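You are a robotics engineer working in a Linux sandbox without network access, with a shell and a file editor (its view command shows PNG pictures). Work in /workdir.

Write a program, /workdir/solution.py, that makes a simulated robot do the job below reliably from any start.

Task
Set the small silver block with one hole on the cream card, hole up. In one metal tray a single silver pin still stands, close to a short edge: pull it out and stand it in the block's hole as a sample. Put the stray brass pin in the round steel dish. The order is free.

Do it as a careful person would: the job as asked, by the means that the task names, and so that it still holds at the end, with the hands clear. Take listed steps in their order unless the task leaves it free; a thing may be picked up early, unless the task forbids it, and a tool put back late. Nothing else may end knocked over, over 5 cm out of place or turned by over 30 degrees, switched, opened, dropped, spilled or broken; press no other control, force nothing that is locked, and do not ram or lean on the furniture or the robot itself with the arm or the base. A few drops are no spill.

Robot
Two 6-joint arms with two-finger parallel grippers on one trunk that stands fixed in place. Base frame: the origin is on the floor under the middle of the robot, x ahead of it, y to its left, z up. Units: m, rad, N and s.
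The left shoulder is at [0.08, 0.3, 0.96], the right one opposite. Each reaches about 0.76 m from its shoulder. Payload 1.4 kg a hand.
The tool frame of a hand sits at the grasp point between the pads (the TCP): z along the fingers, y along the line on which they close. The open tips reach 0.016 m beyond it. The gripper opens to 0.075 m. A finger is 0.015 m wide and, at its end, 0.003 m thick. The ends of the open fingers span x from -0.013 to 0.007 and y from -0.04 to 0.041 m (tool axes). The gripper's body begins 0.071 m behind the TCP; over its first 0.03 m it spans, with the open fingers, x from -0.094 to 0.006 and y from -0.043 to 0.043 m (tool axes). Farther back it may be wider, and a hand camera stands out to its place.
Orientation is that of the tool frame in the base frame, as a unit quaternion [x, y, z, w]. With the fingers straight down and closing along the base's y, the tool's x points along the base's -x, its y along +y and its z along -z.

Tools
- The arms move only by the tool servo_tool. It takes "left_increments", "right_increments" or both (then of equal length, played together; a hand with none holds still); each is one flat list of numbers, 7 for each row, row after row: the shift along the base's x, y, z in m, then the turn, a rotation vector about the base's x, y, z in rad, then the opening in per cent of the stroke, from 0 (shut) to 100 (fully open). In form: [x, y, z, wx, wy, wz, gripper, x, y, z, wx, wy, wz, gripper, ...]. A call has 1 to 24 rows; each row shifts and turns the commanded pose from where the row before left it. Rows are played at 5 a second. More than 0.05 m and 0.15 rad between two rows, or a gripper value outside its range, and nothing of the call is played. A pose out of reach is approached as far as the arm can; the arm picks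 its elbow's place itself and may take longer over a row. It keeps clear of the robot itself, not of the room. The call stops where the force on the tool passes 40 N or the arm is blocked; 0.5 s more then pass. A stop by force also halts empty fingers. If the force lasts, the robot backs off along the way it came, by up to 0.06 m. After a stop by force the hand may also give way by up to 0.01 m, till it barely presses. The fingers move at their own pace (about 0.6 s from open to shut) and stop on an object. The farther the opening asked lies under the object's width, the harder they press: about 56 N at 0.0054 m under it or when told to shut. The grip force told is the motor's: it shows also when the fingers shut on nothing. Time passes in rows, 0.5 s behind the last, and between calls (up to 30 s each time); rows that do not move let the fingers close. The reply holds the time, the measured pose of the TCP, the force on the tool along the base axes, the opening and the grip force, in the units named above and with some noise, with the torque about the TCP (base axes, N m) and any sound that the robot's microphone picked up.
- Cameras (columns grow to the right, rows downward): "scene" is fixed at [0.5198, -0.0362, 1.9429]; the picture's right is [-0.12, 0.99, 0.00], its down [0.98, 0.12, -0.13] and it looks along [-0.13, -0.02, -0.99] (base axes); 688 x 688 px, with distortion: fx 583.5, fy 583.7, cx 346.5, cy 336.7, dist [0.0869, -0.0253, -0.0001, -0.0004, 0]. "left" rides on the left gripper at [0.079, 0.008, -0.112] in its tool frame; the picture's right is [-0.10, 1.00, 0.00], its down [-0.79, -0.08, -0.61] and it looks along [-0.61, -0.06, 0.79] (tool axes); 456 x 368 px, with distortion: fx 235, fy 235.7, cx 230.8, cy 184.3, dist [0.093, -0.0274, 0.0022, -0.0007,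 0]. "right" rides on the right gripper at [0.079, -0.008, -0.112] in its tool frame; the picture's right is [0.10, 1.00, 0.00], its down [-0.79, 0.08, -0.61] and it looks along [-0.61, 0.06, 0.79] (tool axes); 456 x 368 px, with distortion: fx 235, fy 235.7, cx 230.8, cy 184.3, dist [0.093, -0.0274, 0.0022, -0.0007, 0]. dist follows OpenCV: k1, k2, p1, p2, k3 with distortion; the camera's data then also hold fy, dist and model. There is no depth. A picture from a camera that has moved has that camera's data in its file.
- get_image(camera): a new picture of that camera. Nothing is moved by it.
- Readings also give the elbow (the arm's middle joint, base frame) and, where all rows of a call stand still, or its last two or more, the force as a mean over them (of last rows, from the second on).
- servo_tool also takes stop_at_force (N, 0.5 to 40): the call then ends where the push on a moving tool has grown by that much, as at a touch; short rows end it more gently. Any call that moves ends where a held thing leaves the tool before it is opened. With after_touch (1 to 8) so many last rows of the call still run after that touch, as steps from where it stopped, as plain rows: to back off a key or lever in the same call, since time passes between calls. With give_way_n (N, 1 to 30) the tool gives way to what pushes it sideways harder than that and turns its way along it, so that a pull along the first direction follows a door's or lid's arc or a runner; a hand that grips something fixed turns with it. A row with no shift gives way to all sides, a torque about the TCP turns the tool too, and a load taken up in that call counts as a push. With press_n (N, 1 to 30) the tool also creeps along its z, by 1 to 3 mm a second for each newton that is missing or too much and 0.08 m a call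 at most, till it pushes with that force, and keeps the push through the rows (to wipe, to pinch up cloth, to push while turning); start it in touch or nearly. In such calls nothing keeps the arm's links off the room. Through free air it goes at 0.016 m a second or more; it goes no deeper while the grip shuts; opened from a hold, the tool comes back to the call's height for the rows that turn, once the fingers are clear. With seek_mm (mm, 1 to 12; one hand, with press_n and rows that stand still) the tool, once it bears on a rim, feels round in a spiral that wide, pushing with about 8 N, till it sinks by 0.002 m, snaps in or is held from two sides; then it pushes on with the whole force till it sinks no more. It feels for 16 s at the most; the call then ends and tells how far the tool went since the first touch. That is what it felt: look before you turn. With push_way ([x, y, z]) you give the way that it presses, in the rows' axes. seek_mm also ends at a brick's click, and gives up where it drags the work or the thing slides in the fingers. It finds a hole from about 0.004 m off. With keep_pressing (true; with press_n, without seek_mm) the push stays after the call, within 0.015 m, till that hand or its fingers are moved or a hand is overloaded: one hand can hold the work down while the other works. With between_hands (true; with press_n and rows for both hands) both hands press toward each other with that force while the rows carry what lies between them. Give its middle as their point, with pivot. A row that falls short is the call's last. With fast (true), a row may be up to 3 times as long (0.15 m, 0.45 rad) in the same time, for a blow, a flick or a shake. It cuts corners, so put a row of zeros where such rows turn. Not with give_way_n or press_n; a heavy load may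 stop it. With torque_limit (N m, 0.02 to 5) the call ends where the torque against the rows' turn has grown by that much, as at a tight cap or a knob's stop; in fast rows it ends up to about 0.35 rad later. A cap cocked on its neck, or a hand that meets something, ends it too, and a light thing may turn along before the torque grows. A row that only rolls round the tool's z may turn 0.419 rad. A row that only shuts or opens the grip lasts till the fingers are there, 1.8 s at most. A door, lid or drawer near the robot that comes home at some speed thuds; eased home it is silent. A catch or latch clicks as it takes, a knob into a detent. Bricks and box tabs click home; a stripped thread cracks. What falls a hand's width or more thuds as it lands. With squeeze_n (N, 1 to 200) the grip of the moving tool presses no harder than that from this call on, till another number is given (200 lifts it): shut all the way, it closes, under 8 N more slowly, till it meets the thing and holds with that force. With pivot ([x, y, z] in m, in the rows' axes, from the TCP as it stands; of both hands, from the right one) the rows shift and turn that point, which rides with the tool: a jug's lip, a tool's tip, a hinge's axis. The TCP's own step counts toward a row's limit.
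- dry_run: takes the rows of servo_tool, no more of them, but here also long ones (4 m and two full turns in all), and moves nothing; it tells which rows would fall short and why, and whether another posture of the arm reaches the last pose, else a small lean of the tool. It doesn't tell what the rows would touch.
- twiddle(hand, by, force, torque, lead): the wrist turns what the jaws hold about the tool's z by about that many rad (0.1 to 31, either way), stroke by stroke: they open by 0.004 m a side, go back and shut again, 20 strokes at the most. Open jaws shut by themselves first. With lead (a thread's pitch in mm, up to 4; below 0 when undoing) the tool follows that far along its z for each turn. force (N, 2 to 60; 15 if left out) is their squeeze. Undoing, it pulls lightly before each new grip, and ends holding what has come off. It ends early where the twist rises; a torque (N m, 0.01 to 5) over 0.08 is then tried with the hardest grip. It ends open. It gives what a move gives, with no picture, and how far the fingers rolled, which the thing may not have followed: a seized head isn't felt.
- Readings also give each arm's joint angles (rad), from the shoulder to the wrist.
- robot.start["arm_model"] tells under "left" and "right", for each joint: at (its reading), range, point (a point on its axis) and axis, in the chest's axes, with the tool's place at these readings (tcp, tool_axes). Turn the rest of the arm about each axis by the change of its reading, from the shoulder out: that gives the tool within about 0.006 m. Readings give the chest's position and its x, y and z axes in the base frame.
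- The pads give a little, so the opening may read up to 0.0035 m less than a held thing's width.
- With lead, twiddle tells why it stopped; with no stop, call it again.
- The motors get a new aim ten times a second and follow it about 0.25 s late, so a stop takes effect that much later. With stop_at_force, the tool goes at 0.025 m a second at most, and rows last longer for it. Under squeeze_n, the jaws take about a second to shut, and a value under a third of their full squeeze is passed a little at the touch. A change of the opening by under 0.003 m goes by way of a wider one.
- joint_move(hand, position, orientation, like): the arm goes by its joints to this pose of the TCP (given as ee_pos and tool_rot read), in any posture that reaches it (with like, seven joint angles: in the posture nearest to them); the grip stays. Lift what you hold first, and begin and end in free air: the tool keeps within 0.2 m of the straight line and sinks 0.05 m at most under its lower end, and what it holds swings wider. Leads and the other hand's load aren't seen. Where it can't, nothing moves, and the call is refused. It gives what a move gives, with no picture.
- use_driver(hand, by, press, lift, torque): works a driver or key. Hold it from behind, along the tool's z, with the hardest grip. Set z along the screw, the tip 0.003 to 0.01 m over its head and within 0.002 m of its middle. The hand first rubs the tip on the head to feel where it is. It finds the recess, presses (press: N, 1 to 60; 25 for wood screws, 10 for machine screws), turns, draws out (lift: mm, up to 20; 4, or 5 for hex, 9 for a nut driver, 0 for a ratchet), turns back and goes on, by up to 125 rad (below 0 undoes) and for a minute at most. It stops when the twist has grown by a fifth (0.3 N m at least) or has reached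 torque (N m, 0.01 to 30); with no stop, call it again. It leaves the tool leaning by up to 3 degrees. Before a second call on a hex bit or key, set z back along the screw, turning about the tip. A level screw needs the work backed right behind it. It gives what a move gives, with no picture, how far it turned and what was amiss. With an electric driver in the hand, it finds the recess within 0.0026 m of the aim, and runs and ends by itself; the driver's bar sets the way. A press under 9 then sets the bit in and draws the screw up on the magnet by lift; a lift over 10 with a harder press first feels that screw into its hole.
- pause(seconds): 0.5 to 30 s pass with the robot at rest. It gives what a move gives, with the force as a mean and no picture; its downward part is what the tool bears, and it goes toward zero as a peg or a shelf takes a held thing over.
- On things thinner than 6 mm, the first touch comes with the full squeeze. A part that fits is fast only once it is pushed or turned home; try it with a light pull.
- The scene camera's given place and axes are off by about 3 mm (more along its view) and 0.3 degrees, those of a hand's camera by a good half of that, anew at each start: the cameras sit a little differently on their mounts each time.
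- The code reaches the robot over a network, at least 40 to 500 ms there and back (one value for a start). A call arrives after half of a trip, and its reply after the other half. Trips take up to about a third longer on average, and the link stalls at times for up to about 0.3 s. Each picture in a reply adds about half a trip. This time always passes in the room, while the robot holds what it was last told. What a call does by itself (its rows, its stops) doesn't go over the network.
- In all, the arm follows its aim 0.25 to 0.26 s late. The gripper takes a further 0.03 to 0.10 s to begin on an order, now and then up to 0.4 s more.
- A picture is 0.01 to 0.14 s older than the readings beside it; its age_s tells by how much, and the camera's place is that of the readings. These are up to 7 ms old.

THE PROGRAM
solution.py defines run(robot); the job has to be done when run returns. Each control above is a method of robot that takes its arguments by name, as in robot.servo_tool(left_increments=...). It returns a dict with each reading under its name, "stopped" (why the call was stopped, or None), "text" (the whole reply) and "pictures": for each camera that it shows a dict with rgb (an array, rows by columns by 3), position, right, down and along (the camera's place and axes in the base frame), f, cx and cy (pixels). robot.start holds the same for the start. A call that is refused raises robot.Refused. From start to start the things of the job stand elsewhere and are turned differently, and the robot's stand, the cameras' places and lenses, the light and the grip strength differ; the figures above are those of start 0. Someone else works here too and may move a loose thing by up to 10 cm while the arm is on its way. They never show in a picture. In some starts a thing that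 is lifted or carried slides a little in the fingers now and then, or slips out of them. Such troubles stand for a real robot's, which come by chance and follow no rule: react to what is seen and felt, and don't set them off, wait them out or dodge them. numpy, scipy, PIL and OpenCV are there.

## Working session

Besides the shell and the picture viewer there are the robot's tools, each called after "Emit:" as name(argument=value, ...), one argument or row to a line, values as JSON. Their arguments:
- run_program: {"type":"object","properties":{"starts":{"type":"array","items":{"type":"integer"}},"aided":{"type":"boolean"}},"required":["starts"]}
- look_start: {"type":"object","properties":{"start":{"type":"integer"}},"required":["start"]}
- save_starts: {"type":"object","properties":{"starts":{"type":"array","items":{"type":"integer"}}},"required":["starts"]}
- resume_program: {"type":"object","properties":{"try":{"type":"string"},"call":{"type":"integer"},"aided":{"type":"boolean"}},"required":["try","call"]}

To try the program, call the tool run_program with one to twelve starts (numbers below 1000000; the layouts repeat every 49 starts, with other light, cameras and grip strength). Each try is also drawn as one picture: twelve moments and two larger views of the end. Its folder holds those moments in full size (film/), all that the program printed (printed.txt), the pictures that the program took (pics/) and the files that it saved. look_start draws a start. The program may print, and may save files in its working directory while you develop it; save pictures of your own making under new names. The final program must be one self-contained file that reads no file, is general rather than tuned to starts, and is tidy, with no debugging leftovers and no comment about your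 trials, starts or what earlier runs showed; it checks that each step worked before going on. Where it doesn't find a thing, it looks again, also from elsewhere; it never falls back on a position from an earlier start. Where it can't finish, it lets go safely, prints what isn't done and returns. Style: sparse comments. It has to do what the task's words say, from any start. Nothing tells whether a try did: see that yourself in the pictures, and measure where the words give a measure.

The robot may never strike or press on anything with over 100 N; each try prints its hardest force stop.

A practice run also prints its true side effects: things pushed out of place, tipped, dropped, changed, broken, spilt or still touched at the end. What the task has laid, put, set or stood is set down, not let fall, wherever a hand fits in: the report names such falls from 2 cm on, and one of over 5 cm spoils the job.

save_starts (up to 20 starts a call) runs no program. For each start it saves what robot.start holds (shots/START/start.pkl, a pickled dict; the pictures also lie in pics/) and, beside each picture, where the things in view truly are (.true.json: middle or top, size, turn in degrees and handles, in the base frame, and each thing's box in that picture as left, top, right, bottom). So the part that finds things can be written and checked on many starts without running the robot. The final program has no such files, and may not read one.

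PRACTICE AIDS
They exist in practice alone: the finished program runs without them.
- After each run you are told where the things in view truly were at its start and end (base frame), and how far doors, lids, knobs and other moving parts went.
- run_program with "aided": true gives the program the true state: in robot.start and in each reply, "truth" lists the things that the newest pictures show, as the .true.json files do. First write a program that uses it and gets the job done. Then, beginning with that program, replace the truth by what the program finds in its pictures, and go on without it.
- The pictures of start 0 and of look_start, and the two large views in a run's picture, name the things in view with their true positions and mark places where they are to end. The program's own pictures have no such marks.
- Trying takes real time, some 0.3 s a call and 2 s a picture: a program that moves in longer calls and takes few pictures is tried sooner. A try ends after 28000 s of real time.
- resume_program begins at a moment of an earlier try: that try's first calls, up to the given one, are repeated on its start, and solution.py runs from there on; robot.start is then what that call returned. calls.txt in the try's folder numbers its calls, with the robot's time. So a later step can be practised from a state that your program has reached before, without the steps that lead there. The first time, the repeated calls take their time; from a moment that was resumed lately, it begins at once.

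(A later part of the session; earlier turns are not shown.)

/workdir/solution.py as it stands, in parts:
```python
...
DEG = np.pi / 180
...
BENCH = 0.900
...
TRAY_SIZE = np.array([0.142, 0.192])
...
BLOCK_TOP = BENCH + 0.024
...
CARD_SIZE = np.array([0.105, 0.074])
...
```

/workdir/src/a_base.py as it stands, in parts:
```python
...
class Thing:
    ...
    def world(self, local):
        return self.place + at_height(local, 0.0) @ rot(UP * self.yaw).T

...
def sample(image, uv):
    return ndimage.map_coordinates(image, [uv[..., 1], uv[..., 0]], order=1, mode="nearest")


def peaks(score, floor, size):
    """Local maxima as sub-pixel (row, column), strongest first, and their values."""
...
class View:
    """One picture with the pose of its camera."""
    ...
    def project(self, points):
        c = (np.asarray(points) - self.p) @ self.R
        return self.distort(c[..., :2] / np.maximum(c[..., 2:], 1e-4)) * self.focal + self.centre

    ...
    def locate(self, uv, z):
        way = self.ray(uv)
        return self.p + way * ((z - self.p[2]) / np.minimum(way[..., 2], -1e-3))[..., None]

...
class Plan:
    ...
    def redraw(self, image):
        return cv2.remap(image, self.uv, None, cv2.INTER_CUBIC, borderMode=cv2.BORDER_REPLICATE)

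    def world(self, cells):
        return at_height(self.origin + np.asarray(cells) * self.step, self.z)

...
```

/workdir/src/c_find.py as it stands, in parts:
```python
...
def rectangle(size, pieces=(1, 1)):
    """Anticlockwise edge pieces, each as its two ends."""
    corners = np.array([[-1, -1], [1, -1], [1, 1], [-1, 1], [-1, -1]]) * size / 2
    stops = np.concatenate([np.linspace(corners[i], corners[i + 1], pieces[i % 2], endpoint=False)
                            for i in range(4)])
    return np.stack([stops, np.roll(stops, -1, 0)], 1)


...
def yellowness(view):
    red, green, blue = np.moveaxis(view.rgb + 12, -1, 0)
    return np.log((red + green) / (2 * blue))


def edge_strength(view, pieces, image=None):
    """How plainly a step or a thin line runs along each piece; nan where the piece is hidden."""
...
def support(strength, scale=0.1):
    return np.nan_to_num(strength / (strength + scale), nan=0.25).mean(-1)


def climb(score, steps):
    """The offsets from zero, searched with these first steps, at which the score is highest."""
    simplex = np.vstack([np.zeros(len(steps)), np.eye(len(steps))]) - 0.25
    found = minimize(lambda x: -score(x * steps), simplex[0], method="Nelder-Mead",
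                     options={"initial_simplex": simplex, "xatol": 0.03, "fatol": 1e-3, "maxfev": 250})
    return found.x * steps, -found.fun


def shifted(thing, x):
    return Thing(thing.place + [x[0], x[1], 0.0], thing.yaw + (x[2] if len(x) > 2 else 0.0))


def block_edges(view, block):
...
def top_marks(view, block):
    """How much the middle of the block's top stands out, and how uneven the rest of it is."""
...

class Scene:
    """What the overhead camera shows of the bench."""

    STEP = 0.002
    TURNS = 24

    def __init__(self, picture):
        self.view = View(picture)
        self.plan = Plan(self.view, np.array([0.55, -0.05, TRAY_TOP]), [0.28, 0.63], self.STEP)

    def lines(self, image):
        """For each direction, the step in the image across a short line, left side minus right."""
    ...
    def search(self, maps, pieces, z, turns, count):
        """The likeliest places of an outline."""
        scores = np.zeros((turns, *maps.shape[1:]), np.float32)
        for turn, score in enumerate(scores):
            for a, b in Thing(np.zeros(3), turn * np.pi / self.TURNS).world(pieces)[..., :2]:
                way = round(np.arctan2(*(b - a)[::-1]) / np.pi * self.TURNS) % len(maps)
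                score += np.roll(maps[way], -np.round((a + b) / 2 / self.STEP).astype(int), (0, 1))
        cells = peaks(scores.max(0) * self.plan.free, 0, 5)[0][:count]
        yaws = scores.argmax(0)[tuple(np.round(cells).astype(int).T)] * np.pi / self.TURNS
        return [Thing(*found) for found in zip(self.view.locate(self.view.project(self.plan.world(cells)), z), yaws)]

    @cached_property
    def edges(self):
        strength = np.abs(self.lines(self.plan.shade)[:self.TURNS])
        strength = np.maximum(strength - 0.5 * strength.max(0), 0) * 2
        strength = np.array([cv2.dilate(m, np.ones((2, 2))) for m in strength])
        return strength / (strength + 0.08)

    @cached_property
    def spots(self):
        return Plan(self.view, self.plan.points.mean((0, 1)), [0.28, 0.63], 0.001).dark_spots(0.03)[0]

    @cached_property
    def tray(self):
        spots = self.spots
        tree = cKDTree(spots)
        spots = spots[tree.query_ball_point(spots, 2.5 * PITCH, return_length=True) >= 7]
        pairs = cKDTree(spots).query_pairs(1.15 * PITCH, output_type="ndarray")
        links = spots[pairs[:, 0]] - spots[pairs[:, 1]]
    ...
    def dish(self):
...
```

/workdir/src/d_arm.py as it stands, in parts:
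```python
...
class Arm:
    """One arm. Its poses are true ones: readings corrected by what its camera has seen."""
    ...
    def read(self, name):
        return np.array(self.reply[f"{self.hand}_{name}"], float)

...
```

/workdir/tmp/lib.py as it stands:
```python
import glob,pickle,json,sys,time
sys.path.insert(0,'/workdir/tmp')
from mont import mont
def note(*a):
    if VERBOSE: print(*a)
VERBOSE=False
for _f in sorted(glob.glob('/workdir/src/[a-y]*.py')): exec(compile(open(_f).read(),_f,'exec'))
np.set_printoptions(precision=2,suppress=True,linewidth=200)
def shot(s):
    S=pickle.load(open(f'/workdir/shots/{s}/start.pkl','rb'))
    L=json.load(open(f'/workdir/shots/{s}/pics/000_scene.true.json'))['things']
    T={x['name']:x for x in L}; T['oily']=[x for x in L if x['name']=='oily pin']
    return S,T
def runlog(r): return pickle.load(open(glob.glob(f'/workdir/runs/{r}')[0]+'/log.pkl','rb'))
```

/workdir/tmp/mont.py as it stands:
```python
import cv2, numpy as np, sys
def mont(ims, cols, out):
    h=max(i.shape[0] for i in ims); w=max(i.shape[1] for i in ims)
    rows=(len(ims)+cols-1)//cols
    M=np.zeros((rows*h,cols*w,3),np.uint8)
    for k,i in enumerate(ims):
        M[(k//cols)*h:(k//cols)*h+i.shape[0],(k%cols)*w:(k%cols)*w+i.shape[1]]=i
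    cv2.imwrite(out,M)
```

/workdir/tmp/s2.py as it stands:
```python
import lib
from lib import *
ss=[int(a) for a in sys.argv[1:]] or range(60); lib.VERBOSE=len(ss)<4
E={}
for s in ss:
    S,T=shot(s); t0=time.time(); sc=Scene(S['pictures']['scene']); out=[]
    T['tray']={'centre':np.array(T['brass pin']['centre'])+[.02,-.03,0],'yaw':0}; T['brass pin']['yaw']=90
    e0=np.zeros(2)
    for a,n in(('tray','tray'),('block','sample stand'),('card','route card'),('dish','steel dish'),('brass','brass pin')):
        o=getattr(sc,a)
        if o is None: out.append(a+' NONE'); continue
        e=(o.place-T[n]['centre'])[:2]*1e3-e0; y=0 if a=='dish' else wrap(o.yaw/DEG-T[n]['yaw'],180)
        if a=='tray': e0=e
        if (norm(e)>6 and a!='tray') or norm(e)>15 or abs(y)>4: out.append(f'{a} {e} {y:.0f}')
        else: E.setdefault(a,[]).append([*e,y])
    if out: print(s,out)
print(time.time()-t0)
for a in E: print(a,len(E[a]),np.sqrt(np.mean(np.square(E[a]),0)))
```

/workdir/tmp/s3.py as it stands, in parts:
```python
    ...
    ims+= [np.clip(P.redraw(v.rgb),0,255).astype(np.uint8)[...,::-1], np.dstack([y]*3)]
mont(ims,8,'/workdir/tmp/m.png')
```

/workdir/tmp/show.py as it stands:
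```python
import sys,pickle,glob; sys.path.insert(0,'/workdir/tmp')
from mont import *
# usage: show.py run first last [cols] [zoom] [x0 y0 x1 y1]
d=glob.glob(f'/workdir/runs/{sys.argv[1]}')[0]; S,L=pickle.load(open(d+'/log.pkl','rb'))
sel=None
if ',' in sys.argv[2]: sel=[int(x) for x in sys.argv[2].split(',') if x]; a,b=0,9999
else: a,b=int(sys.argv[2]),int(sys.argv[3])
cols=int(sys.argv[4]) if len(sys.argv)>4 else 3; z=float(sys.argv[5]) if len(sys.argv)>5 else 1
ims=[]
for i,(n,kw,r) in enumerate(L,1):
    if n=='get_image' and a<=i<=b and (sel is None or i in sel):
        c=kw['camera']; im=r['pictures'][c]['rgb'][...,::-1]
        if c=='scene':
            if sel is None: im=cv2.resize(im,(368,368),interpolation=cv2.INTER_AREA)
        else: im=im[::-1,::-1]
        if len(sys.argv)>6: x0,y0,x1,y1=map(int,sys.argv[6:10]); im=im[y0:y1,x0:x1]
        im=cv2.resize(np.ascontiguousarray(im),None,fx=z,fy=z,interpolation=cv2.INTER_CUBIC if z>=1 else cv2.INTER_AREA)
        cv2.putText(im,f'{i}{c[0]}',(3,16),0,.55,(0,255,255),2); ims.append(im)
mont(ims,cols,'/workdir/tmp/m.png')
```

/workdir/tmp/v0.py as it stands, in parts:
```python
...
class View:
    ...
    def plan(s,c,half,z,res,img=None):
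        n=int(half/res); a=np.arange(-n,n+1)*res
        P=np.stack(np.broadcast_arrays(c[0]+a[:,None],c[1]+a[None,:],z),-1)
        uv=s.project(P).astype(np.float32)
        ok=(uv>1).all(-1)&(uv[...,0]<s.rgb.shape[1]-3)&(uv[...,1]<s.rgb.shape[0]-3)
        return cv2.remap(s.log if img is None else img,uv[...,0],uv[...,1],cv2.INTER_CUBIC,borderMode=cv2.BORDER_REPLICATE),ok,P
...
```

```bash
cd /workdir; python - <<'E'
import re
s=open('src/c_find.py').read()
s=s.replace("""        cells = peaks(scores.max(0) * self.plan.free, 0, 5)[0][:count]
""","""        cells = peaks(scores.max(0) * self.open_bench, 0, 5)[0][:count]
""")
s=s.replace("""    @cached_property
    def edges(self):""","""    @cached_property
    def open_bench(self):
        if self.tray is None:
            return self.plan.free
        local = self.tray.local(self.plan.points)
        beside = (np.abs(local) > TRAY_SIZE / 2 + 0.012).any(-1)
        return self.plan.free & beside & (self.plan.points[..., 0] < self.tray.place[0] + 0.19)

    @cached_property
    def edges(self):""")
open('src/c_find.py','w').write(s)
E
python - <<'E'
import sys; sys.path.insert(0,'/workdir/tmp')
from lib import *
R=[]
for s in range(49):
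    S,T=shot(s); t=np.array(T['outfeed pin tray']['centre']) if 'outfeed pin tray' in T else None
    if t is None: print(s,[k for k in T]); t=np.array(T['brass pin']['centre'])+[.02,-.03,0]
    R.append(np.r_[t[:2],(np.array(T['sample stand']['centre'])-t)[:2],(np.array(T['route card']['centre'])-t)[:2],(np.array(T['steel dish']['centre'])-t)[:2]])
R=np.array(R); np.set_printoptions(precision=3); print(R.min(0)); print(R.max(0))
E
timeout 550 python tmp/s2.py
```

```text
1 ['sample stand', 'route card', 'marked pin', 'sample stand hole', 'brass pin', 'steel dish', 'oily pin', 'oily']
17 ['sample stand', 'route card', 'marked pin', 'sample stand hole', 'brass pin', 'steel dish', 'oily pin', 'vee block', 'aluminium tag', 'oily']
19 ['sample stand', 'route card', 'marked pin', 'sample stand hole', 'brass pin', 'steel dish', 'oily pin', 'vee block', 'aluminium tag', 'oily']
30 ['sample stand', 'route card', 'marked pin', 'sample stand hole', 'brass pin', 'steel dish', 'oily pin', 'vee block', 'aluminium tag', 'oily']
34 ['sample stand', 'route card', 'marked pin', 'sample stand hole', 'brass pin', 'steel dish', 'vee block', 'oily pin', 'oily']
43 ['sample stand', 'route card', 'marked pin', 'sample stand hole', 'brass pin', 'steel dish', 'oily pin', 'oily']
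[ 0.483 -0.126 -0.183 -0.416 -0.114 -0.293 -0.143  0.132]
[ 0.654  0.12   0.097 -0.145  0.15  -0.153  0.126  0.309]
0 ['card NONE']
13 ['card NONE']
16 ['card NONE']
17 ['block [260.27 411.52] 66']
21 ['card NONE']
22 ['block [-29.96 471.91] 61']
26 ['block NONE', 'brass [287.41  53.3 ] -2']
27 ['block NONE']
30 ['block NONE']
31 ['brass [ 268.06 -497.9 ] 30']
36 ['card NONE', 'brass [ 256.78 -503.72] 37']
37 ['block [113.38 601.73] -65']
39 ['block NONE']
45 ['card NONE']
51 ['dish [ 7.19 -6.7 ] 0']
52 ['brass [ 243.12 -637.76] 35']
1.2359061241149902
tray 60 [4.21 4.52 0.17]
block 53 [1.17 1.46 0.66]
dish 59 [1.01 1.2  0.  ]
brass 56 [0.83 0.34 0.55]
card 54 [0.9  0.94 0.32]
```

```bash
cd /workdir; cat > tmp/s4.py <<'E'
import lib
from lib import *
ims=[]
for s in map(int,sys.argv[2:]):
    S,T=shot(s); v=View(S['pictures']['scene'])
    u=v.project(T[sys.argv[1]]['centre']).astype(int); r=45
    im=np.pad(v.rgb.astype(np.uint8),((r,r),(r,r),(0,0)))[u[1]:u[1]+2*r,u[0]:u[0]+2*r,::-1]
    im=cv2.resize(np.ascontiguousarray(im),None,fx=3.5,fy=3.5,interpolation=cv2.INTER_CUBIC); cv2.putText(im,str(s),(3,16),0,.55,(0,255,255),2); ims.append(im)
mont(ims,4,'/workdir/tmp/m.png')
E
python tmp/s4.py 'sample stand' 17 22 26 27 30 37 39 40; for s in 17 22 26 27 30 37 39; do python tmp/s2.py $s | grep "block?" | awk '{print}' | sort -u | head -8; python -c "
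import sys; sys.path.insert(0,'tmp')
from lib import *
print('TRUE',$s,shot($s)[1]['sample stand']['centre'])"; done
```

```text
  block? [ 0.42 -0.29  0.92] 0.6598300796598344 1.3150894145170833 0.011506421759357677
  block? [0.28 0.27 0.92] 0.48616545937410205 0.19611570239067255 0.10602678744306548
  block? [0.29 0.3  0.92] 0.36392222431044463 0.09282332658767745 0.09827040983458635
  block? [0.33 0.36 0.92] 0.6313461607652785 0.6935546745856609 0.13020015531681817
  block? [0.39 0.27 0.92] 0.7298043453680766 0.1149585992097828 0.09356465356159105
  block? [0.4  0.27 0.92] 0.6105275497934799 0.10777701437473386 0.14591227565468579
  block? [0.47 0.34 0.92] 0.6606329769457517 0.14748241504033466 0.08011463924508155
  block? [0.49 0.38 0.92] 0.6727978769071864 0.03118111689885339 0.022093914752081778
TRUE 17 [0.418, -0.292, 0.912]
  block? [ 0.35 -0.34  0.92] 0.4824692065401461 0.19904637336730957 0.11880871150915384
  block? [ 0.37 -0.35  0.92] 0.5790783574877854 0.03226041793823242 0.010885913538313918
  block? [ 0.39 -0.34  0.92] 0.5357518438478626 0.014474908510844209 0.007461294841237587
  block? [ 0.4  -0.34  0.92] 0.5996835263984914 0.053788363933561456 0.07509859160738341
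  block? [ 0.41 -0.34  0.92] 0.5852868763775727 0.14431867996851366 0.09008369184983578
  block? [ 0.53 -0.19  0.92] 0.5730751391171423 1.2860148151715594 0.006964626547272923
  block? [0.28 0.02 0.92] 0.5118242833190091 0.03830178578694654 0.04864848098998564
  block? [0.28 0.03 0.92] 0.46431865331473365 0.061634754141172365 0.02562333335202649
TRUE 22 [0.536, -0.191, 0.912]
  block? [ 0.35 -0.49  0.92] 0.6244931902400191 0.10794590165217688 0.08189934275268596
  block? [0.37 0.36 0.92] 0.6575530422909471 0.14420863489309976 0.0887640253572265
  block? [0.43 0.32 0.92] 0.6353605304793206 0.13898974657058716 0.0484785274609032
  block? [0.49 0.43 0.92] 0.677316859087572 0.2447967231273669 0.11284037320681395
  block? [0.56 0.43 0.92] 0.6318450497270696 0.09714182217915823 0.09683789617002381
TRUE 26 [0.397, -0.176, 0.912]
  block? [ 0.29 -0.34  0.92] 0.43017632036684283 0.21903287370999447 0.1746768663421958
  block? [ 0.36 -0.47  0.92] 0.542123422660568 0.06965937217076679 0.07744504736666513
  block? [ 0.41 -0.42  0.92] 0.58716402488744 0.03018780549367328 0.05290211774399012
  block? [ 0.47 -0.37  0.92] 0.6292790053532962 0.023741483688354492 0.01945904759749828
  block? [0.29 0.31 0.92] 0.4413631770514143 0.0232670158147803 0.01970532463635566
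  block? [0.29 0.32 0.92] 0.46462595698656906 0.03714764118194491 0.03679799949677154
  block? [0.29 0.35 0.92] 0.5312450778534213 0.07196966807047556 0.07810096727516469
  block? [0.33 0.3  0.92] 0.5981673925433082 0.17657699187596698 0.09367688526495654
TRUE 27 [0.527, -0.171, 0.912]
  block? [0.33 0.27 0.92] 0.6865413215592227 0.22009813785553067 0.11227622924342273
  block? [0.36 0.46 0.92] 0.6085362847165732 0.076864441235863 0.10702476585137877
  block? [0.37 0.42 0.92] 0.6299982822275068 0.06007183094819357 0.12186491429170176
  block? [0.38 0.28 0.92] 0.7132328936595584 0.13189310332139437 0.09350802521920554
  block? [0.4  0.44 0.92] 0.659708265949345 0.23413017640511358 0.11336119688706336
  block? [0.42 0.39 0.92] 0.6530326901054654 0.07780266304810812 0.07590326693186555
  block? [0.43 0.15 0.92] 0.6047292834239442 0.22564150889714885 0.07659107261148645
  block? [0.43 0.15 0.92] 0.6611840604230287 0.20295214653015226 0.07993561131392557
TRUE 30 [0.581, -0.446, 0.912]
  block? [0.27 0.28 0.92] 0.3626869790656456 0.05733917156855384 0.051980041842157654
  block? [0.38 0.27 0.92] 0.7269339540538173 0.08042738338311528 0.07935306346635507
  block? [0.4  0.47 0.92] 0.7703141649677431 0.04073220491409302 0.053425537323500416
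  block? [0.4  0.48 0.92] 0.5874927417272588 0.058183391888936065 0.05959733042237669
  block? [0.45 0.37 0.92] 0.703620229973295 0.06895774106184671 0.043546194639723534
  block? [0.46 0.38 0.92] 0.7307611457035124 0.1275383085012427 0.12228799045191874
  block? [0.46 0.42 0.92] 0.6881248859149973 0.017786562442777765 0.010655792264179453
  block? [0.54 0.28 0.92] 0.7006199918618737 0.2578296909729634 0.16471341866509182
TRUE 37 [0.446, -0.324, 0.912]
  block? [ 0.46 -0.33  0.92] 0.5954247573821272 0.024373302857079615 0.02007447513713312
  block? [0.28 0.37 0.92] 0.4597600944435605 0.03098765015602023 0.03729143117083211
  block? [0.28 0.38 0.92] 0.46732380739092044 0.010223746299743652 0.012504095786008751
  block? [0.45 0.36 0.92] 0.7692505701051969 0.13776017725467504 0.11469316288595932
  block? [0.45 0.4  0.92] 0.6543772279623534 0.00858008364836449 0.007500910051304821
  block? [0.56 0.17 0.92] 0.6531904998961579 0.14899579683939468 0.14532945292994648
  block? [0.57 0.16 0.92] 0.6056979527744647 0.17525797088941086 0.08255358289808856
TRUE 39 [0.659, -0.314, 0.912]
```

View /workdir/tmp/m.png

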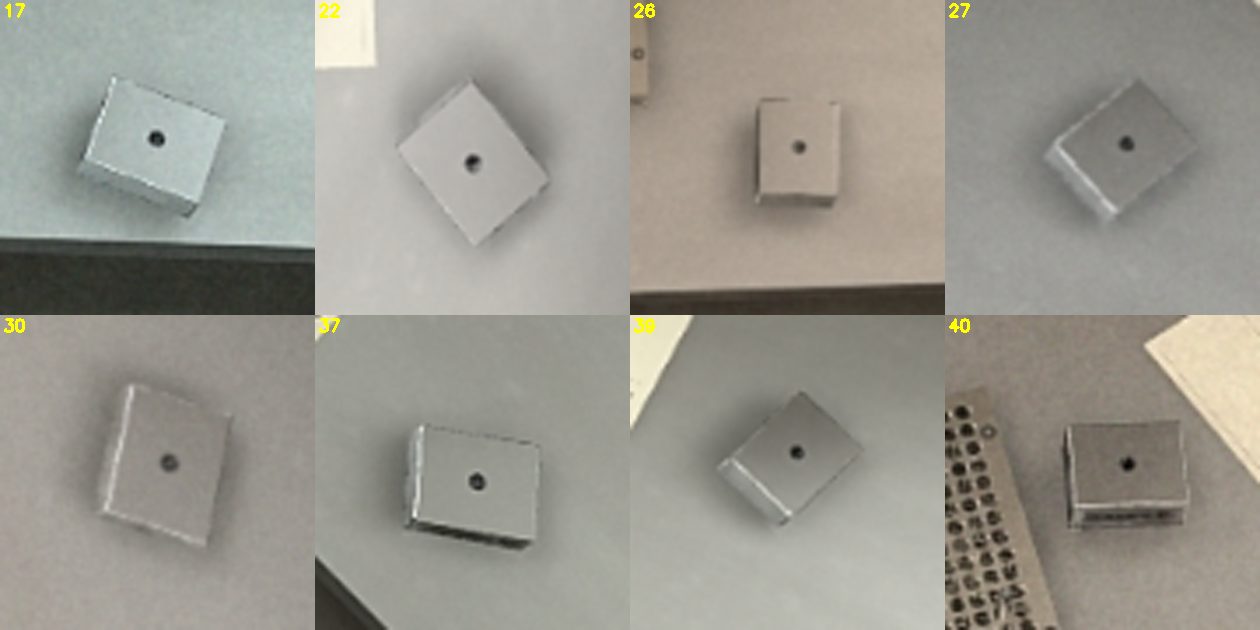

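```bash
cd /workdir; python - <<'E'
s=open('src/c_find.py').read()
a=s.index("    @cached_property\n    def block(self):"); b=s.index("    @cached_property\n    def dish(self):")
s=s[:a]+'''    @cached_property
    def block(self):
        """The block, if its hole is empty."""
        return find_block(self.view, self.spots[self.on_bench(self.spots)])

    @cached_property
    def card(self):
        view, best = self.view, (0.0, None)
        tint = view.shade + yellowness(view)
        steps = np.maximum(self.lines(self.plan.redraw(tint)), 0)
        outline = rectangle(CARD_SIZE, (4, 3))
        for guess in self.search(steps / (steps + 0.1), outline, BENCH, self.TURNS, 4):
            x, score = climb(lambda x: support(edge_strength(view, shifted(guess, x).world(outline), tint)),
                             np.array([0.002, 0.002, 0.05]))
            card = shifted(guess, x)
            inner, outer = (sample(tint, view.project(card.world(rectangle(size, (4, 3)).mean(1))))
                            for size in (CARD_SIZE - 0.007, CARD_SIZE + 0.007))
            note("  card?", card.place, score, np.percentile(inner - outer, 30))
            if score > 0.45 and np.percentile(inner - outer, 30) > 0.05 and score > best[0]:
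                best = score, card
        return best[1]

'''+s[b:]
a=s.index("    @cached_property\n    def open_bench(self):"); b=s.index("    @cached_property\n    def edges(self):")
s=s[:a]+'''    def on_bench(self, points):
        """Which points lie beside the tray and short of the machine behind it."""
        beside = (np.abs(self.tray.local(points)) > TRAY_SIZE / 2 + 0.012).any(-1)
        return beside & (points[..., 0] < self.tray.place[0] + 0.19)

'''+s[b:]
s=s.replace("scores.max(0) * self.open_bench","scores.max(0) * self.plan.free * self.on_bench(self.plan.points)")
s=s.replace('''class Scene:
''','''def fit_block(view, guess, steps=(0.002, 0.002, 0.08)):
    x, score = climb(lambda x: support(edge_strength(view, block_edges(view, shifted(guess, x)))), np.array(steps))
    return shifted(guess, x), score


def find_block(view, spots):
    """The block whose empty hole is one of these dark spots."""
    best = 0.0, None
    for hole in view.locate(view.project(spots), BLOCK_TOP):
        mark, rough = top_marks(view, Thing(hole))
        if mark < 0.3 + 8 * rough:
            continue
        guess = max((Thing(hole, yaw) for yaw in np.arange(0, 180, 5) * DEG),
                    key=lambda block: support(edge_strength(view, block_edges(view, block))))
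        block, score = fit_block(view, guess, (0, 0, 0.04))
        note("  block?", block.place, score, mark, rough)
        if score > max(best[0], 0.35):
            best = score, block
    return best[1]


class Scene:
''')
open('src/c_find.py','w').write(s)
E
timeout 550 python tmp/s2.py
```

```text
26 ['brass [287.41  53.3 ] -2']
31 ['brass [ 268.06 -497.9 ] 30']
36 ['brass [ 256.78 -503.72] 37']
51 ['dish [ 7.19 -6.7 ] 0']
52 ['brass [ 243.12 -637.76] 35']
1.068990707397461
tray 60 [4.21 4.52 0.17]
block 60 [1.06 1.26 0.72]
card 60 [0.89 0.96 0.3 ]
dish 59 [1.01 1.2  0.  ]
brass 56 [0.83 0.34 0.55]
```

```bash
cd /workdir; ls runs/*; cat runs/006_start7/notes.txt | cut -c1-150 | head -90; cat runs/008_start7/notes.txt; cat tmp/exp2.py
```

```text
runs/004_start0:
calls.txt
film
film.png
log.pkl
pics
printed.txt
solution.py

runs/005_start0:
calls.txt
film
film.png
log.pkl
pics
printed.txt
solution.py

runs/005_start3:
calls.txt
film
film.png
log.pkl
pics
printed.txt
solution.py

runs/005_start7:
calls.txt
film
film.png
log.pkl
pics
printed.txt
solution.py

runs/006_start7:
calls.txt
film
film.png
log.pkl
notes.txt
pics
printed.txt
solution.py

runs/007_start7:
calls.txt
film
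film.png
log.pkl
notes.txt
pics
printed.txt
solution.py

runs/008_start0:
calls.txt
film
film.png
log.pkl
notes.txt
pics
printed.txt
solution.py

runs/008_start1:
calls.txt
film
film.png
log.pkl
notes.txt
pics
printed.txt
solution.py

runs/008_start7:
calls.txt
film
film.png
log.pkl
notes.txt
pics
printed.txt
solution.py
[4] fix 278 True [ 7.155  10.5116  1.4207]
[6] fix 263 True [ 0.3465 -0.8976 -0.5029]
[6] seat True [-2.3027 -0.6819  2.4866]
[10] fix 290 True [ 1.7271 -1.6918 -0.2523]
[12] fix 282 True [-0.7527  1.8269  0.9251]
[12] seat True [-1.315   2.0952  0.6927]
[14] fix 246 True [-0.136  -0.1368 -0.01  ]
[16] fix 192 True [ 0.329  -0.3406  0.1459]
[16] err [2.0746 0.0433 4.0653] [ 0.7734 -0.7699 -0.4628]
[18] fix 195 True [ 0.0061  0.0285 -0.0236]
[18] err [1.9736 0.3471 4.0342] [ 0.7799 -0.7914 -0.4492]
[20] fix 218 True [-0.1583  0.1588  0.2703]
[20] err [-0.729  -0.5492 -4.3935] [ 0.3831 -0.2481 -0.3503]
[22] fix 223 True [-0.0409 -0.0393 -0.238 ]
[22] err [-0.6567 -0.0138 -2.1654] [ 0.4246 -0.3262 -0.3179]
[24] fix 210 True [0.0737 0.0811 0.2165]
[24] err [0.1356 0.6286 0.9024] [ 0.5766 -0.5496 -0.2785]
[26] fix 208 True [-0.1425  0.0604  0.0555]
[26] err [0.1815 0.6492 0.8965] [ 0.58   -0.5166 -0.2315]
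[29] fix 283 True [1.7692 2.3869 0.4379]
[30] open 0.0048 51.1
[31] fix 214 True [ 0.1416 -0.0776  0.1243]
[32] fix 281 True [ 0.2922  0.3103 -0.1271]
[33] None 0.0048 [-5.  -3.7 -3.1]
[34] fix 270 True [-0.3221  0.1672 -0.28  ]
[35] fix 285 True [-0.1496 -0.0177 -0.107 ]
[40] step 0 1 [-1.1 -0.1 -5. ] [ 1.  4. 10. -1.  0.  1.] [-0.6  0.8 -1.2]
[41] step 0 2 [-1.   0.  -4.9] [ 1.  0. 15. -2.  1.  2.] [-1.9 -0.6 -2.8]
[42] step 0 3 [ 0.1  0.  -3.5] [ 1. -3. 14. -2.  1.  2.] [-2.5 -0.1 -1.8]
[43] step 0 4 [ 1.6  0.1 -1. ] [ 2. -8. 15. -5.  2.  2.] [-5.9  0.2 -2. ]
[44] step 0 5 [3.1 0.5 0.8] [  2. -10.  12.  -5.  -0.   0.] [-4.5 -0.1 -1.8]
[45] step 0 6 [3.1 0.5 0.9] [  2. -14.  17.  -6.   0.   0.] [-4.9  0.6 -0.7]
[46] step 0 5 [3.2 0.5 0.9] [  2. -10.  11.  -4.  -0.   0.] [-3.9 -1.  -2.5]
[47] step 0 4 [3.2 0.6 1. ] [ 1. -6.  5. -2. -0. -0.] [-3.   0.5 -1.2]
[48] step 0 3 [3.1 0.7 1. ] [ 1. -2. -0. -1. -0. -0.] [-2.  -0.5 -0.2]
[49] step 0 2 [2.6 0.6 0.6] [ 1.  2. -5.  2. -1. -1.] [4.9 0.9 2.1]
[50] step 0 1 [ 2.2  0.4 -0.1] [ 0.  6. -8.  3. -1.  1.] [3.9 0.  1.9]
[51] step 0 0 [-0.6  0.2 -4. ] [ 1. 11. -3.  6.  0.  1.] [3.6 0.8 1.4]
[52] step 0 -1 [-1.8  0.7 -4.1] [ 1. 10. -1.  5. -2.  0.] [9.1 0.8 2.5]
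[53] step 0 -2 [-2.8  0.2 -4.4] [ 1.  9.  0.  4. -0. -1.] [5.8 1.3 1.7]
[54] step 0 -3 [-3.1 -0.1 -3.7] [-0. 12. -6.  8. -0.  0.] [3.5 1.  1.1]
[55] step 0 -2 [-3.6 -0.4 -4.1] [-0.  6.  4.  4. -0.  0.] [1.6 0.8 0.4]
[56] step 0 -1 [-3.6 -0.1 -4.1] [ 1.  2.  9.  2. -0. -1.] [ 1.5  0.6 -0.1]
[57] step 0 0 [-3.5 -0.3 -4.1] [ 1. -2. 14.  1.  0.  1.] [-0.3 -0.1 -0.8]
[58] step 1 1 [-3.5  0.  -4.1] [-1. -2. 15.  1. -1. -2.] [-0.5 -0.4 -1.2]
[59] step 1 2 [-3.7  1.  -3.8] [-2. -1. 12.  5. -4. -4.] [-2.  -0.3 -2.1]
[60] step 1 3 [-3.7  1.2 -3.7] [-4. -2. 12.  5. -5. -6.] [-1.4 -1.7 -1.9]
[61] step 1 4 [-3.7  1.7 -3.8] [-5. -2. 13.  4. -6. -7.] [-2.4  0.4 -1.7]
[62] step 1 5 [-4.   2.8 -3.9] [-5. -5. 18. -0. -5. -7.] [-2.5 -1.2 -2.6]
[63] step 1 6 [-3.1  3.5 -2.7] [-5. -6. 16. -1. -5. -6.] [-2.5 -0.5 -1.7]
[64] step 1 5 [-3.1  3.4 -2.6] [-3. -5. 15. -1. -4. -4.] [-2.3  0.1 -1.4]
[65] step 1 4 [-2.5  2.8 -2.2] [-3. -3. 10.  2. -3. -3.] [-1.2 -0.4 -1.4]
[66] step 1 3 [-2.4  2.4 -2.3] [-1. -2.  9.  2. -2. -0.] [-1.7  0.5 -2.2]
[67] step 1 2 [-2.5  1.9 -2.2] [ 0. -2.  9.  2. -1.  1.] [-1.4 -0.4 -0.8]
[68] step 1 1 [-2.2  1.3 -2.2] [ 1. -1.  7.  3. -1.  2.] [-1.6  0.8  0.1]
[69] step 1 0 [-2.2  1.3 -2.2] [3. 0. 6. 3. 0. 4.] [-0.6 -0.1 -1.1]
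[70] step 1 -1 [-2.2  0.2 -2.1] [3. 0. 5. 3. 0. 4.] [-0.2 -0.7  0.1]
[71] step 1 -2 [-2.1 -0.8 -2.1] [ 4. -1.  7.  1.  3.  6.] [ 0.   0.3 -0.3]
[72] step 1 -3 [-2.  -1.2 -2. ] [ 5. -0.  6.  2.  4.  7.] [0.8 1.  0.4]
[73] step 1 -2 [-2.  -1.2 -2. ] [ 3. -1.  7.  1.  3.  5.] [ 1.1  0.5 -0.1]
[74] step 1 -1 [-2.1 -1.  -2. ] [ 1. -2.  8.  1.  2.  3.] [1.4 0.8 0.5]
[75] step 1 0 [-2.1 -0.7 -2.1] [-1. -2.  9.  0.  1.  2.] [-0.3 -0.4 -0.5]
[76] step 2 1 [-2.1 -0.4 -2. ] [ 0. -2. 12. -3.  1.  2.] [-0.9  0.  -1.5]
[77] step 2 2 [-1.9 -1.1 -1.5] [-2. -2. 14. -5.  0.  1.] [ 2.2  1.  -0.9]
[78] step 2 3 [-1.9 -0.6 -1.5] [-0. -1. 17. -9.  1.  2.] [-1.8  0.6 -1.7]
[79] step 2 4 [-1.4 -0.4  0.5] [-0. -1. 14. -7.  1.  0.] [-6.2 -1.5 -4. ]
[80] step 2 5 [-1.6 -0.7  1.1] [ -1.  -4.  20. -13.   1.   2.] [ 1.4  1.  -1.3]
[81] step 2 6 [-1.6 -0.7  2.3] [-1. -2. 16. -9.  1.  2.] [-1.9 -0.5 -2.8]
[82] step 2 5 [-1.6 -0.4  2.4] [ 0. -2. 11. -4.  1.  2.] [-0.1 -0.1 -2. ]
[83] step 2 4 [-1.6 -0.6  2.4] [-0. -2.  7. -0.  1.  2.] [-0.4  0.  -0.3]
[84] step 2 3 [-1.5 -0.8  2.3] [-1. -2.  3.  4.  1.  1.] [1.8 0.1 0. ]
[85] step 2 2 [-1.5 -0.8  2.3] [-1. -1. -1.  8.  1.  1.] [1.5 0.9 0.9]
[86] step 2 1 [-1.8 -0.8  0.7] [-1. -3.  3.  5.  1.  1.] [-1.4  0.  -0.4]
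[87] step 2 0 [-1.5 -1.   0.3] [-1. -2. -1.  8.  1.  1.] [3.3 0.3 1.2]
[88] step 2 -1 [-1.4 -1.1 -0.1] [-2. -1. -4. 10.  0.  1.] [2.6 1.5 2.6]
[89] step 2 -2 [-1.5 -0.7 -2. ] [-1. -1.  0.  6.  1.  2.] [2.9 0.6 2.6]
[90] step 2 -3 [-1.4 -0.9 -2.4] [-1. -1. -3.  9.  1.  1.] [2.4 0.7 1.4]
[91] step 2 -2 [-1.4 -1.  -2.4] [-2. -1.  1.  5.  1.  1.] [2.4 1.2 2.2]
[92] step 2 -1 [-1.5 -0.6 -2.3] [-1. -1.  5.  1.  1.  2.] [0.8 0.4 0.5]
[93] step 2 0 [-1.7  0.2 -2.6] [ 2. -2. 11. -4.  2.  2.] [-2.2  0.1 -1.6]
[96] stopped in row 6 (right hand): the force on the tool changed by as much as was asked; the commanded pose now lies on the row's line, as far along
[97] time: 91.9
left_ee_pos: [0.4094, 0.265, 1.0217]
left_tool_rot: [0.325, 0.901, -0.075, 0.276]
left_wrist_force: [0.1, -0.4, 0.1]
left_moment: [0.02, 0.04, -0.01]
left_opening: 0.0751
left_finger_force: 0.1
left_joint angles: [0.021, -0.012, 0.0, 1.721, 0.935, 1.26, -0.592]
left_elbow: [0.0771, 0.3002, 1.2239]
[2] posture [-0.0307 18.9906 86.9741 44.0438 89.9861 -0.0248]
[11] plain [-2.29  0.39 -0.5 ] [1.32 0.35 0.71] [ 0.1 -3.1  4.   5.6 -2.2 -0.7] [0.9 5.3 6.7 3.5 0.5 1.3]
[20] again [-0.86 -1.26  1.32] [0.32 0.11 0.53] [-4.5 -9.9 10.3 -7.4 -5.3 -3.9] [0.8 2.5 2.5 2.  2.  2. ]
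[29] dith1 [-0.13  0.76 -1.92] [0.26 0.32 0.66] [ 1.9  3.   2.5 -1.9  1.1  2.3] [1.3 2.4 3.1 3.7 1.7 1.4]
[38] dith2 [-0.05  1.33 -2.35] [0.49 0.42 0.87] [ 1.9  1.9  6.2 -6.2 -2.   3.6] [1.5 1.7 4.4 3.1 2.5 2.3]
[47] dith3 [-0.57  1.08 -2.34] [0.19 0.44 0.24] [  2.1  -2.4  12.6 -10.9  -0.4   2.6] [1.1 1.6 3.4 3.7 0.9 1.3]
[48] posture [-0.0248 46.9283 43.1611 59.9191 89.9891 -0.0198]
[57] plain [-0.6   2.09 -0.27] [0.38 0.3  3.13] [  3.5  -8.8  17.5 -10.9   0.1   4.6] [0.6 6.9 8.4 6.7 0.5 1.4]
[66] again [-1.38 -1.51  1.16] [0.75 0.52 1.28] [ -4.6 -18.4  29.8 -17.1  -6.5  -2.4] [1.4 3.7 6.7 2.9 2.6 1.1]
[75] dith1 [ 0.18  0.58 -1.48] [0.53 0.33 1.78] [ 0.4 -2.5 10.6 -8.8 -1.3  3.5] [0.7 3.3 7.9 4.5 2.  0.7]
[84] dith2 [ 0.25  0.22 -3.07] [0.34 0.34 1.99] [ -1.   -1.1  14.  -11.7  -4.    2.6] [0.8 4.2 6.5 4.4 2.2 1.8]
[93] dith3 [ 0.5   0.13 -1.45] [0.3  0.22 1.99] [ -1.8  -4.   14.  -12.9  -6.2   1.7] [0.6 3.6 7.5 5.5 1.4 1.6]
import numpy as np
def run(robot):
    def tr():
        r=robot.get_image(camera='right'); T={t['name']:t for t in r['truth']}
        note('   truth',[(n,T[n]['centre'],T[n]['tilt'],T[n]['yaw']) for n in('marked pin','sample stand') if n in T])
    def go(d,n=1,**kw):
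        r=robot.servo_tool(right_increments=[*(np.array(d)/n*1e-3).tolist(),0,0,0,0]*n,**kw)
        note(d,kw,r['time'],r['right_ee_pos'],r['right_wrist_force'],r['right_opening'],[l for l in r['text'].split('\n') if not l.startswith(('time','left','right_','chest','right joints'))])
        return r
    for off in([0,0,0],[2.5,0,0],[-2.5,3,0],[-3,-5,0]):
        go(off); tr()
        go([0,0,0],10,press_n=5,push_way=[0,0,-1],seek_mm=5); tr()
        go([0,0,28],10); tr()
        go([0,0,-3],2)
```

```bash
cd /workdir; python tmp/show.py 006_start7 26,31,34,38,95,97 0 3 3 160 110 300 260; cp tmp/m.png tmp/m0.png; ls runs/006_start7/film
```

```text
00_0s.png
01_12s.png
02_18s.png
03_29s.png
04_40s.png
05_43s.png
06_53s.png
07_58s.png
08_69s.png
09_79s.png
10_84s.png
11_92s.png
```

View /workdir/tmp/m0.png

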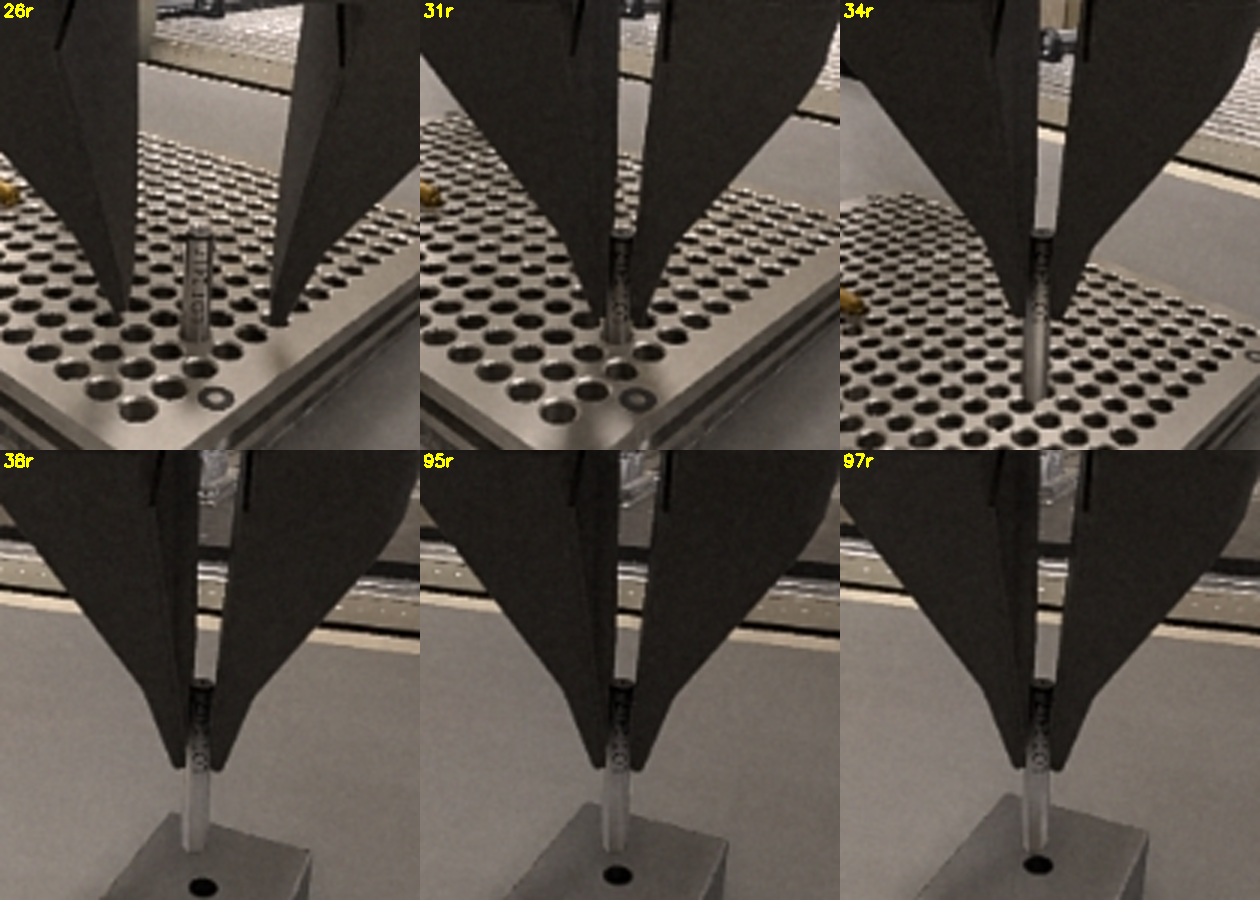

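View /workdir/runs/006_start7/film.png

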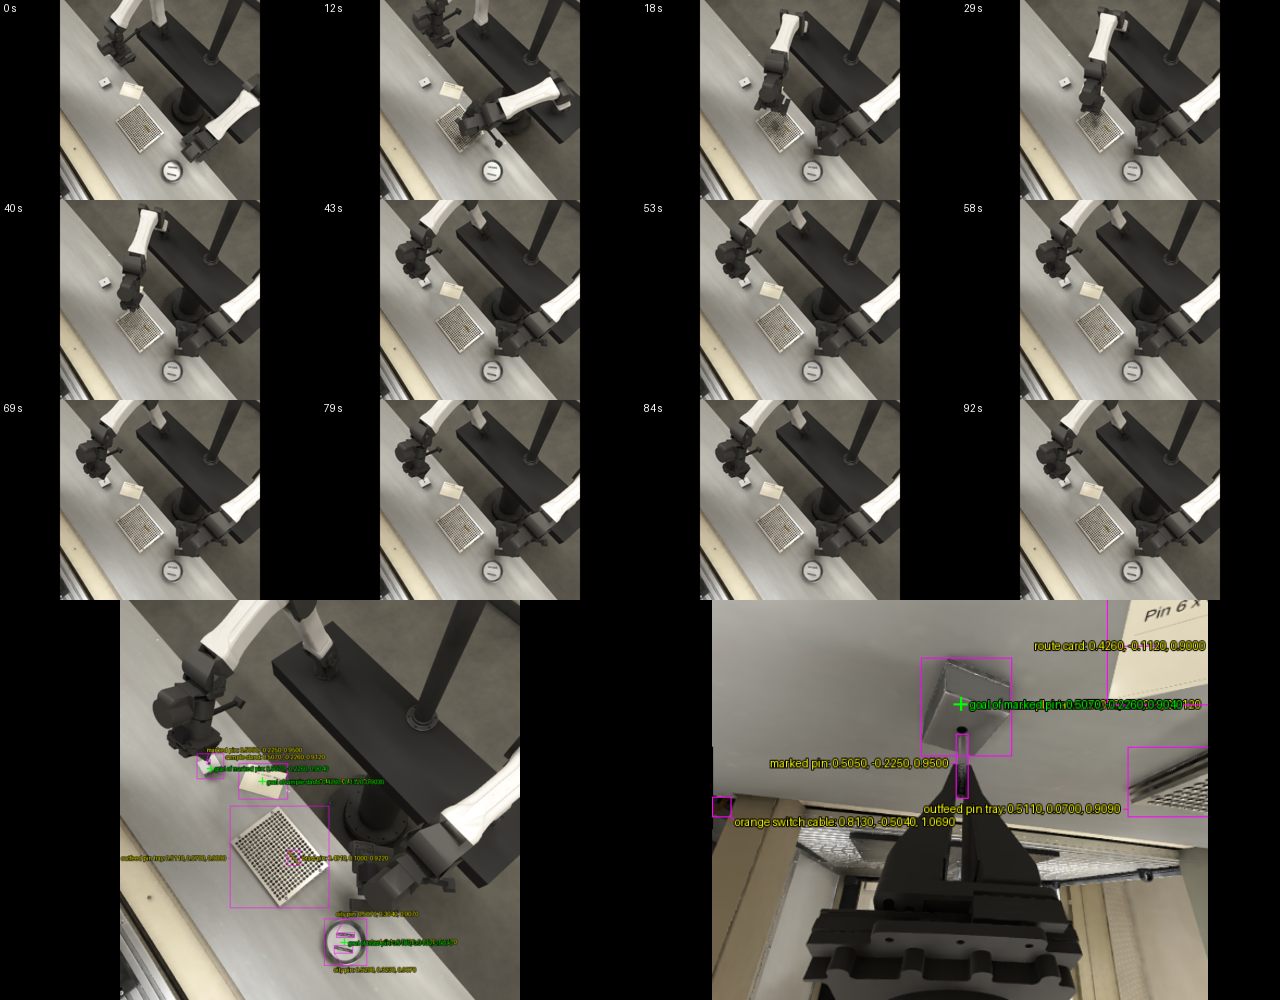

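```bash
cd /workdir; cat > tmp/f3.py <<'E'
from lib import *
S,L=runlog('006_start7'); ims=[]
class Rb: start=S
A=Arm(Rb,'right'); A.mount=A.mount_told+np.array([-1.315,2.0952,0.6927])*1e-3
for i in (12,26,38):
    v=View(L[i-1][2]['pictures']['right']); v.p,v.R=A.mount,A.mount_R
    z,y=np.mgrid[-.075:.045:.00025,-.08:.08:.00025]; z=z[:,120:-120] if i>12 else z; y=y[:,120:-120] if i>12 else y
    uv=v.project(np.stack([np.full_like(y,.005),y,z],-1)).astype(np.float32)
    im=np.clip(cv2.remap(v.rgb,uv,None,cv2.INTER_CUBIC)*1.5,0,255).astype(np.uint8)[...,::-1].copy()
    im[20::40,::4]=(0,255,0); im[::4,::40]=(0,255,0); im[300]=(0,0,255); ims.append(im)
cv2.imwrite('/workdir/tmp/m.png',np.hstack(ims))
print(L[37][2]['pictures']['right']['position'],L[37][2]['pictures']['right']['along'],L[36][2]['right_tool_rot'],L[36][2]['right_ee_pos'],L[36][2]['right_joint angles'])
C=np.array([shot(s)[0]['pictures']['scene']['position'] for s in range(60)]); print(C.min(0),C.max(0))
E
cd tmp; python f3.py
```

```text
[ 0.38 -0.25  1.03] [ 0.9   0.19 -0.39] [-0.053, 0.966, 0.038, 0.25] [0.5026, -0.2251, 0.9728] [0.154, 0.379, 0.0, 1.44, 0.813, 1.545, 0.051]
[ 0.07 -0.45  1.85] [0.73 0.31 2.06]
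```

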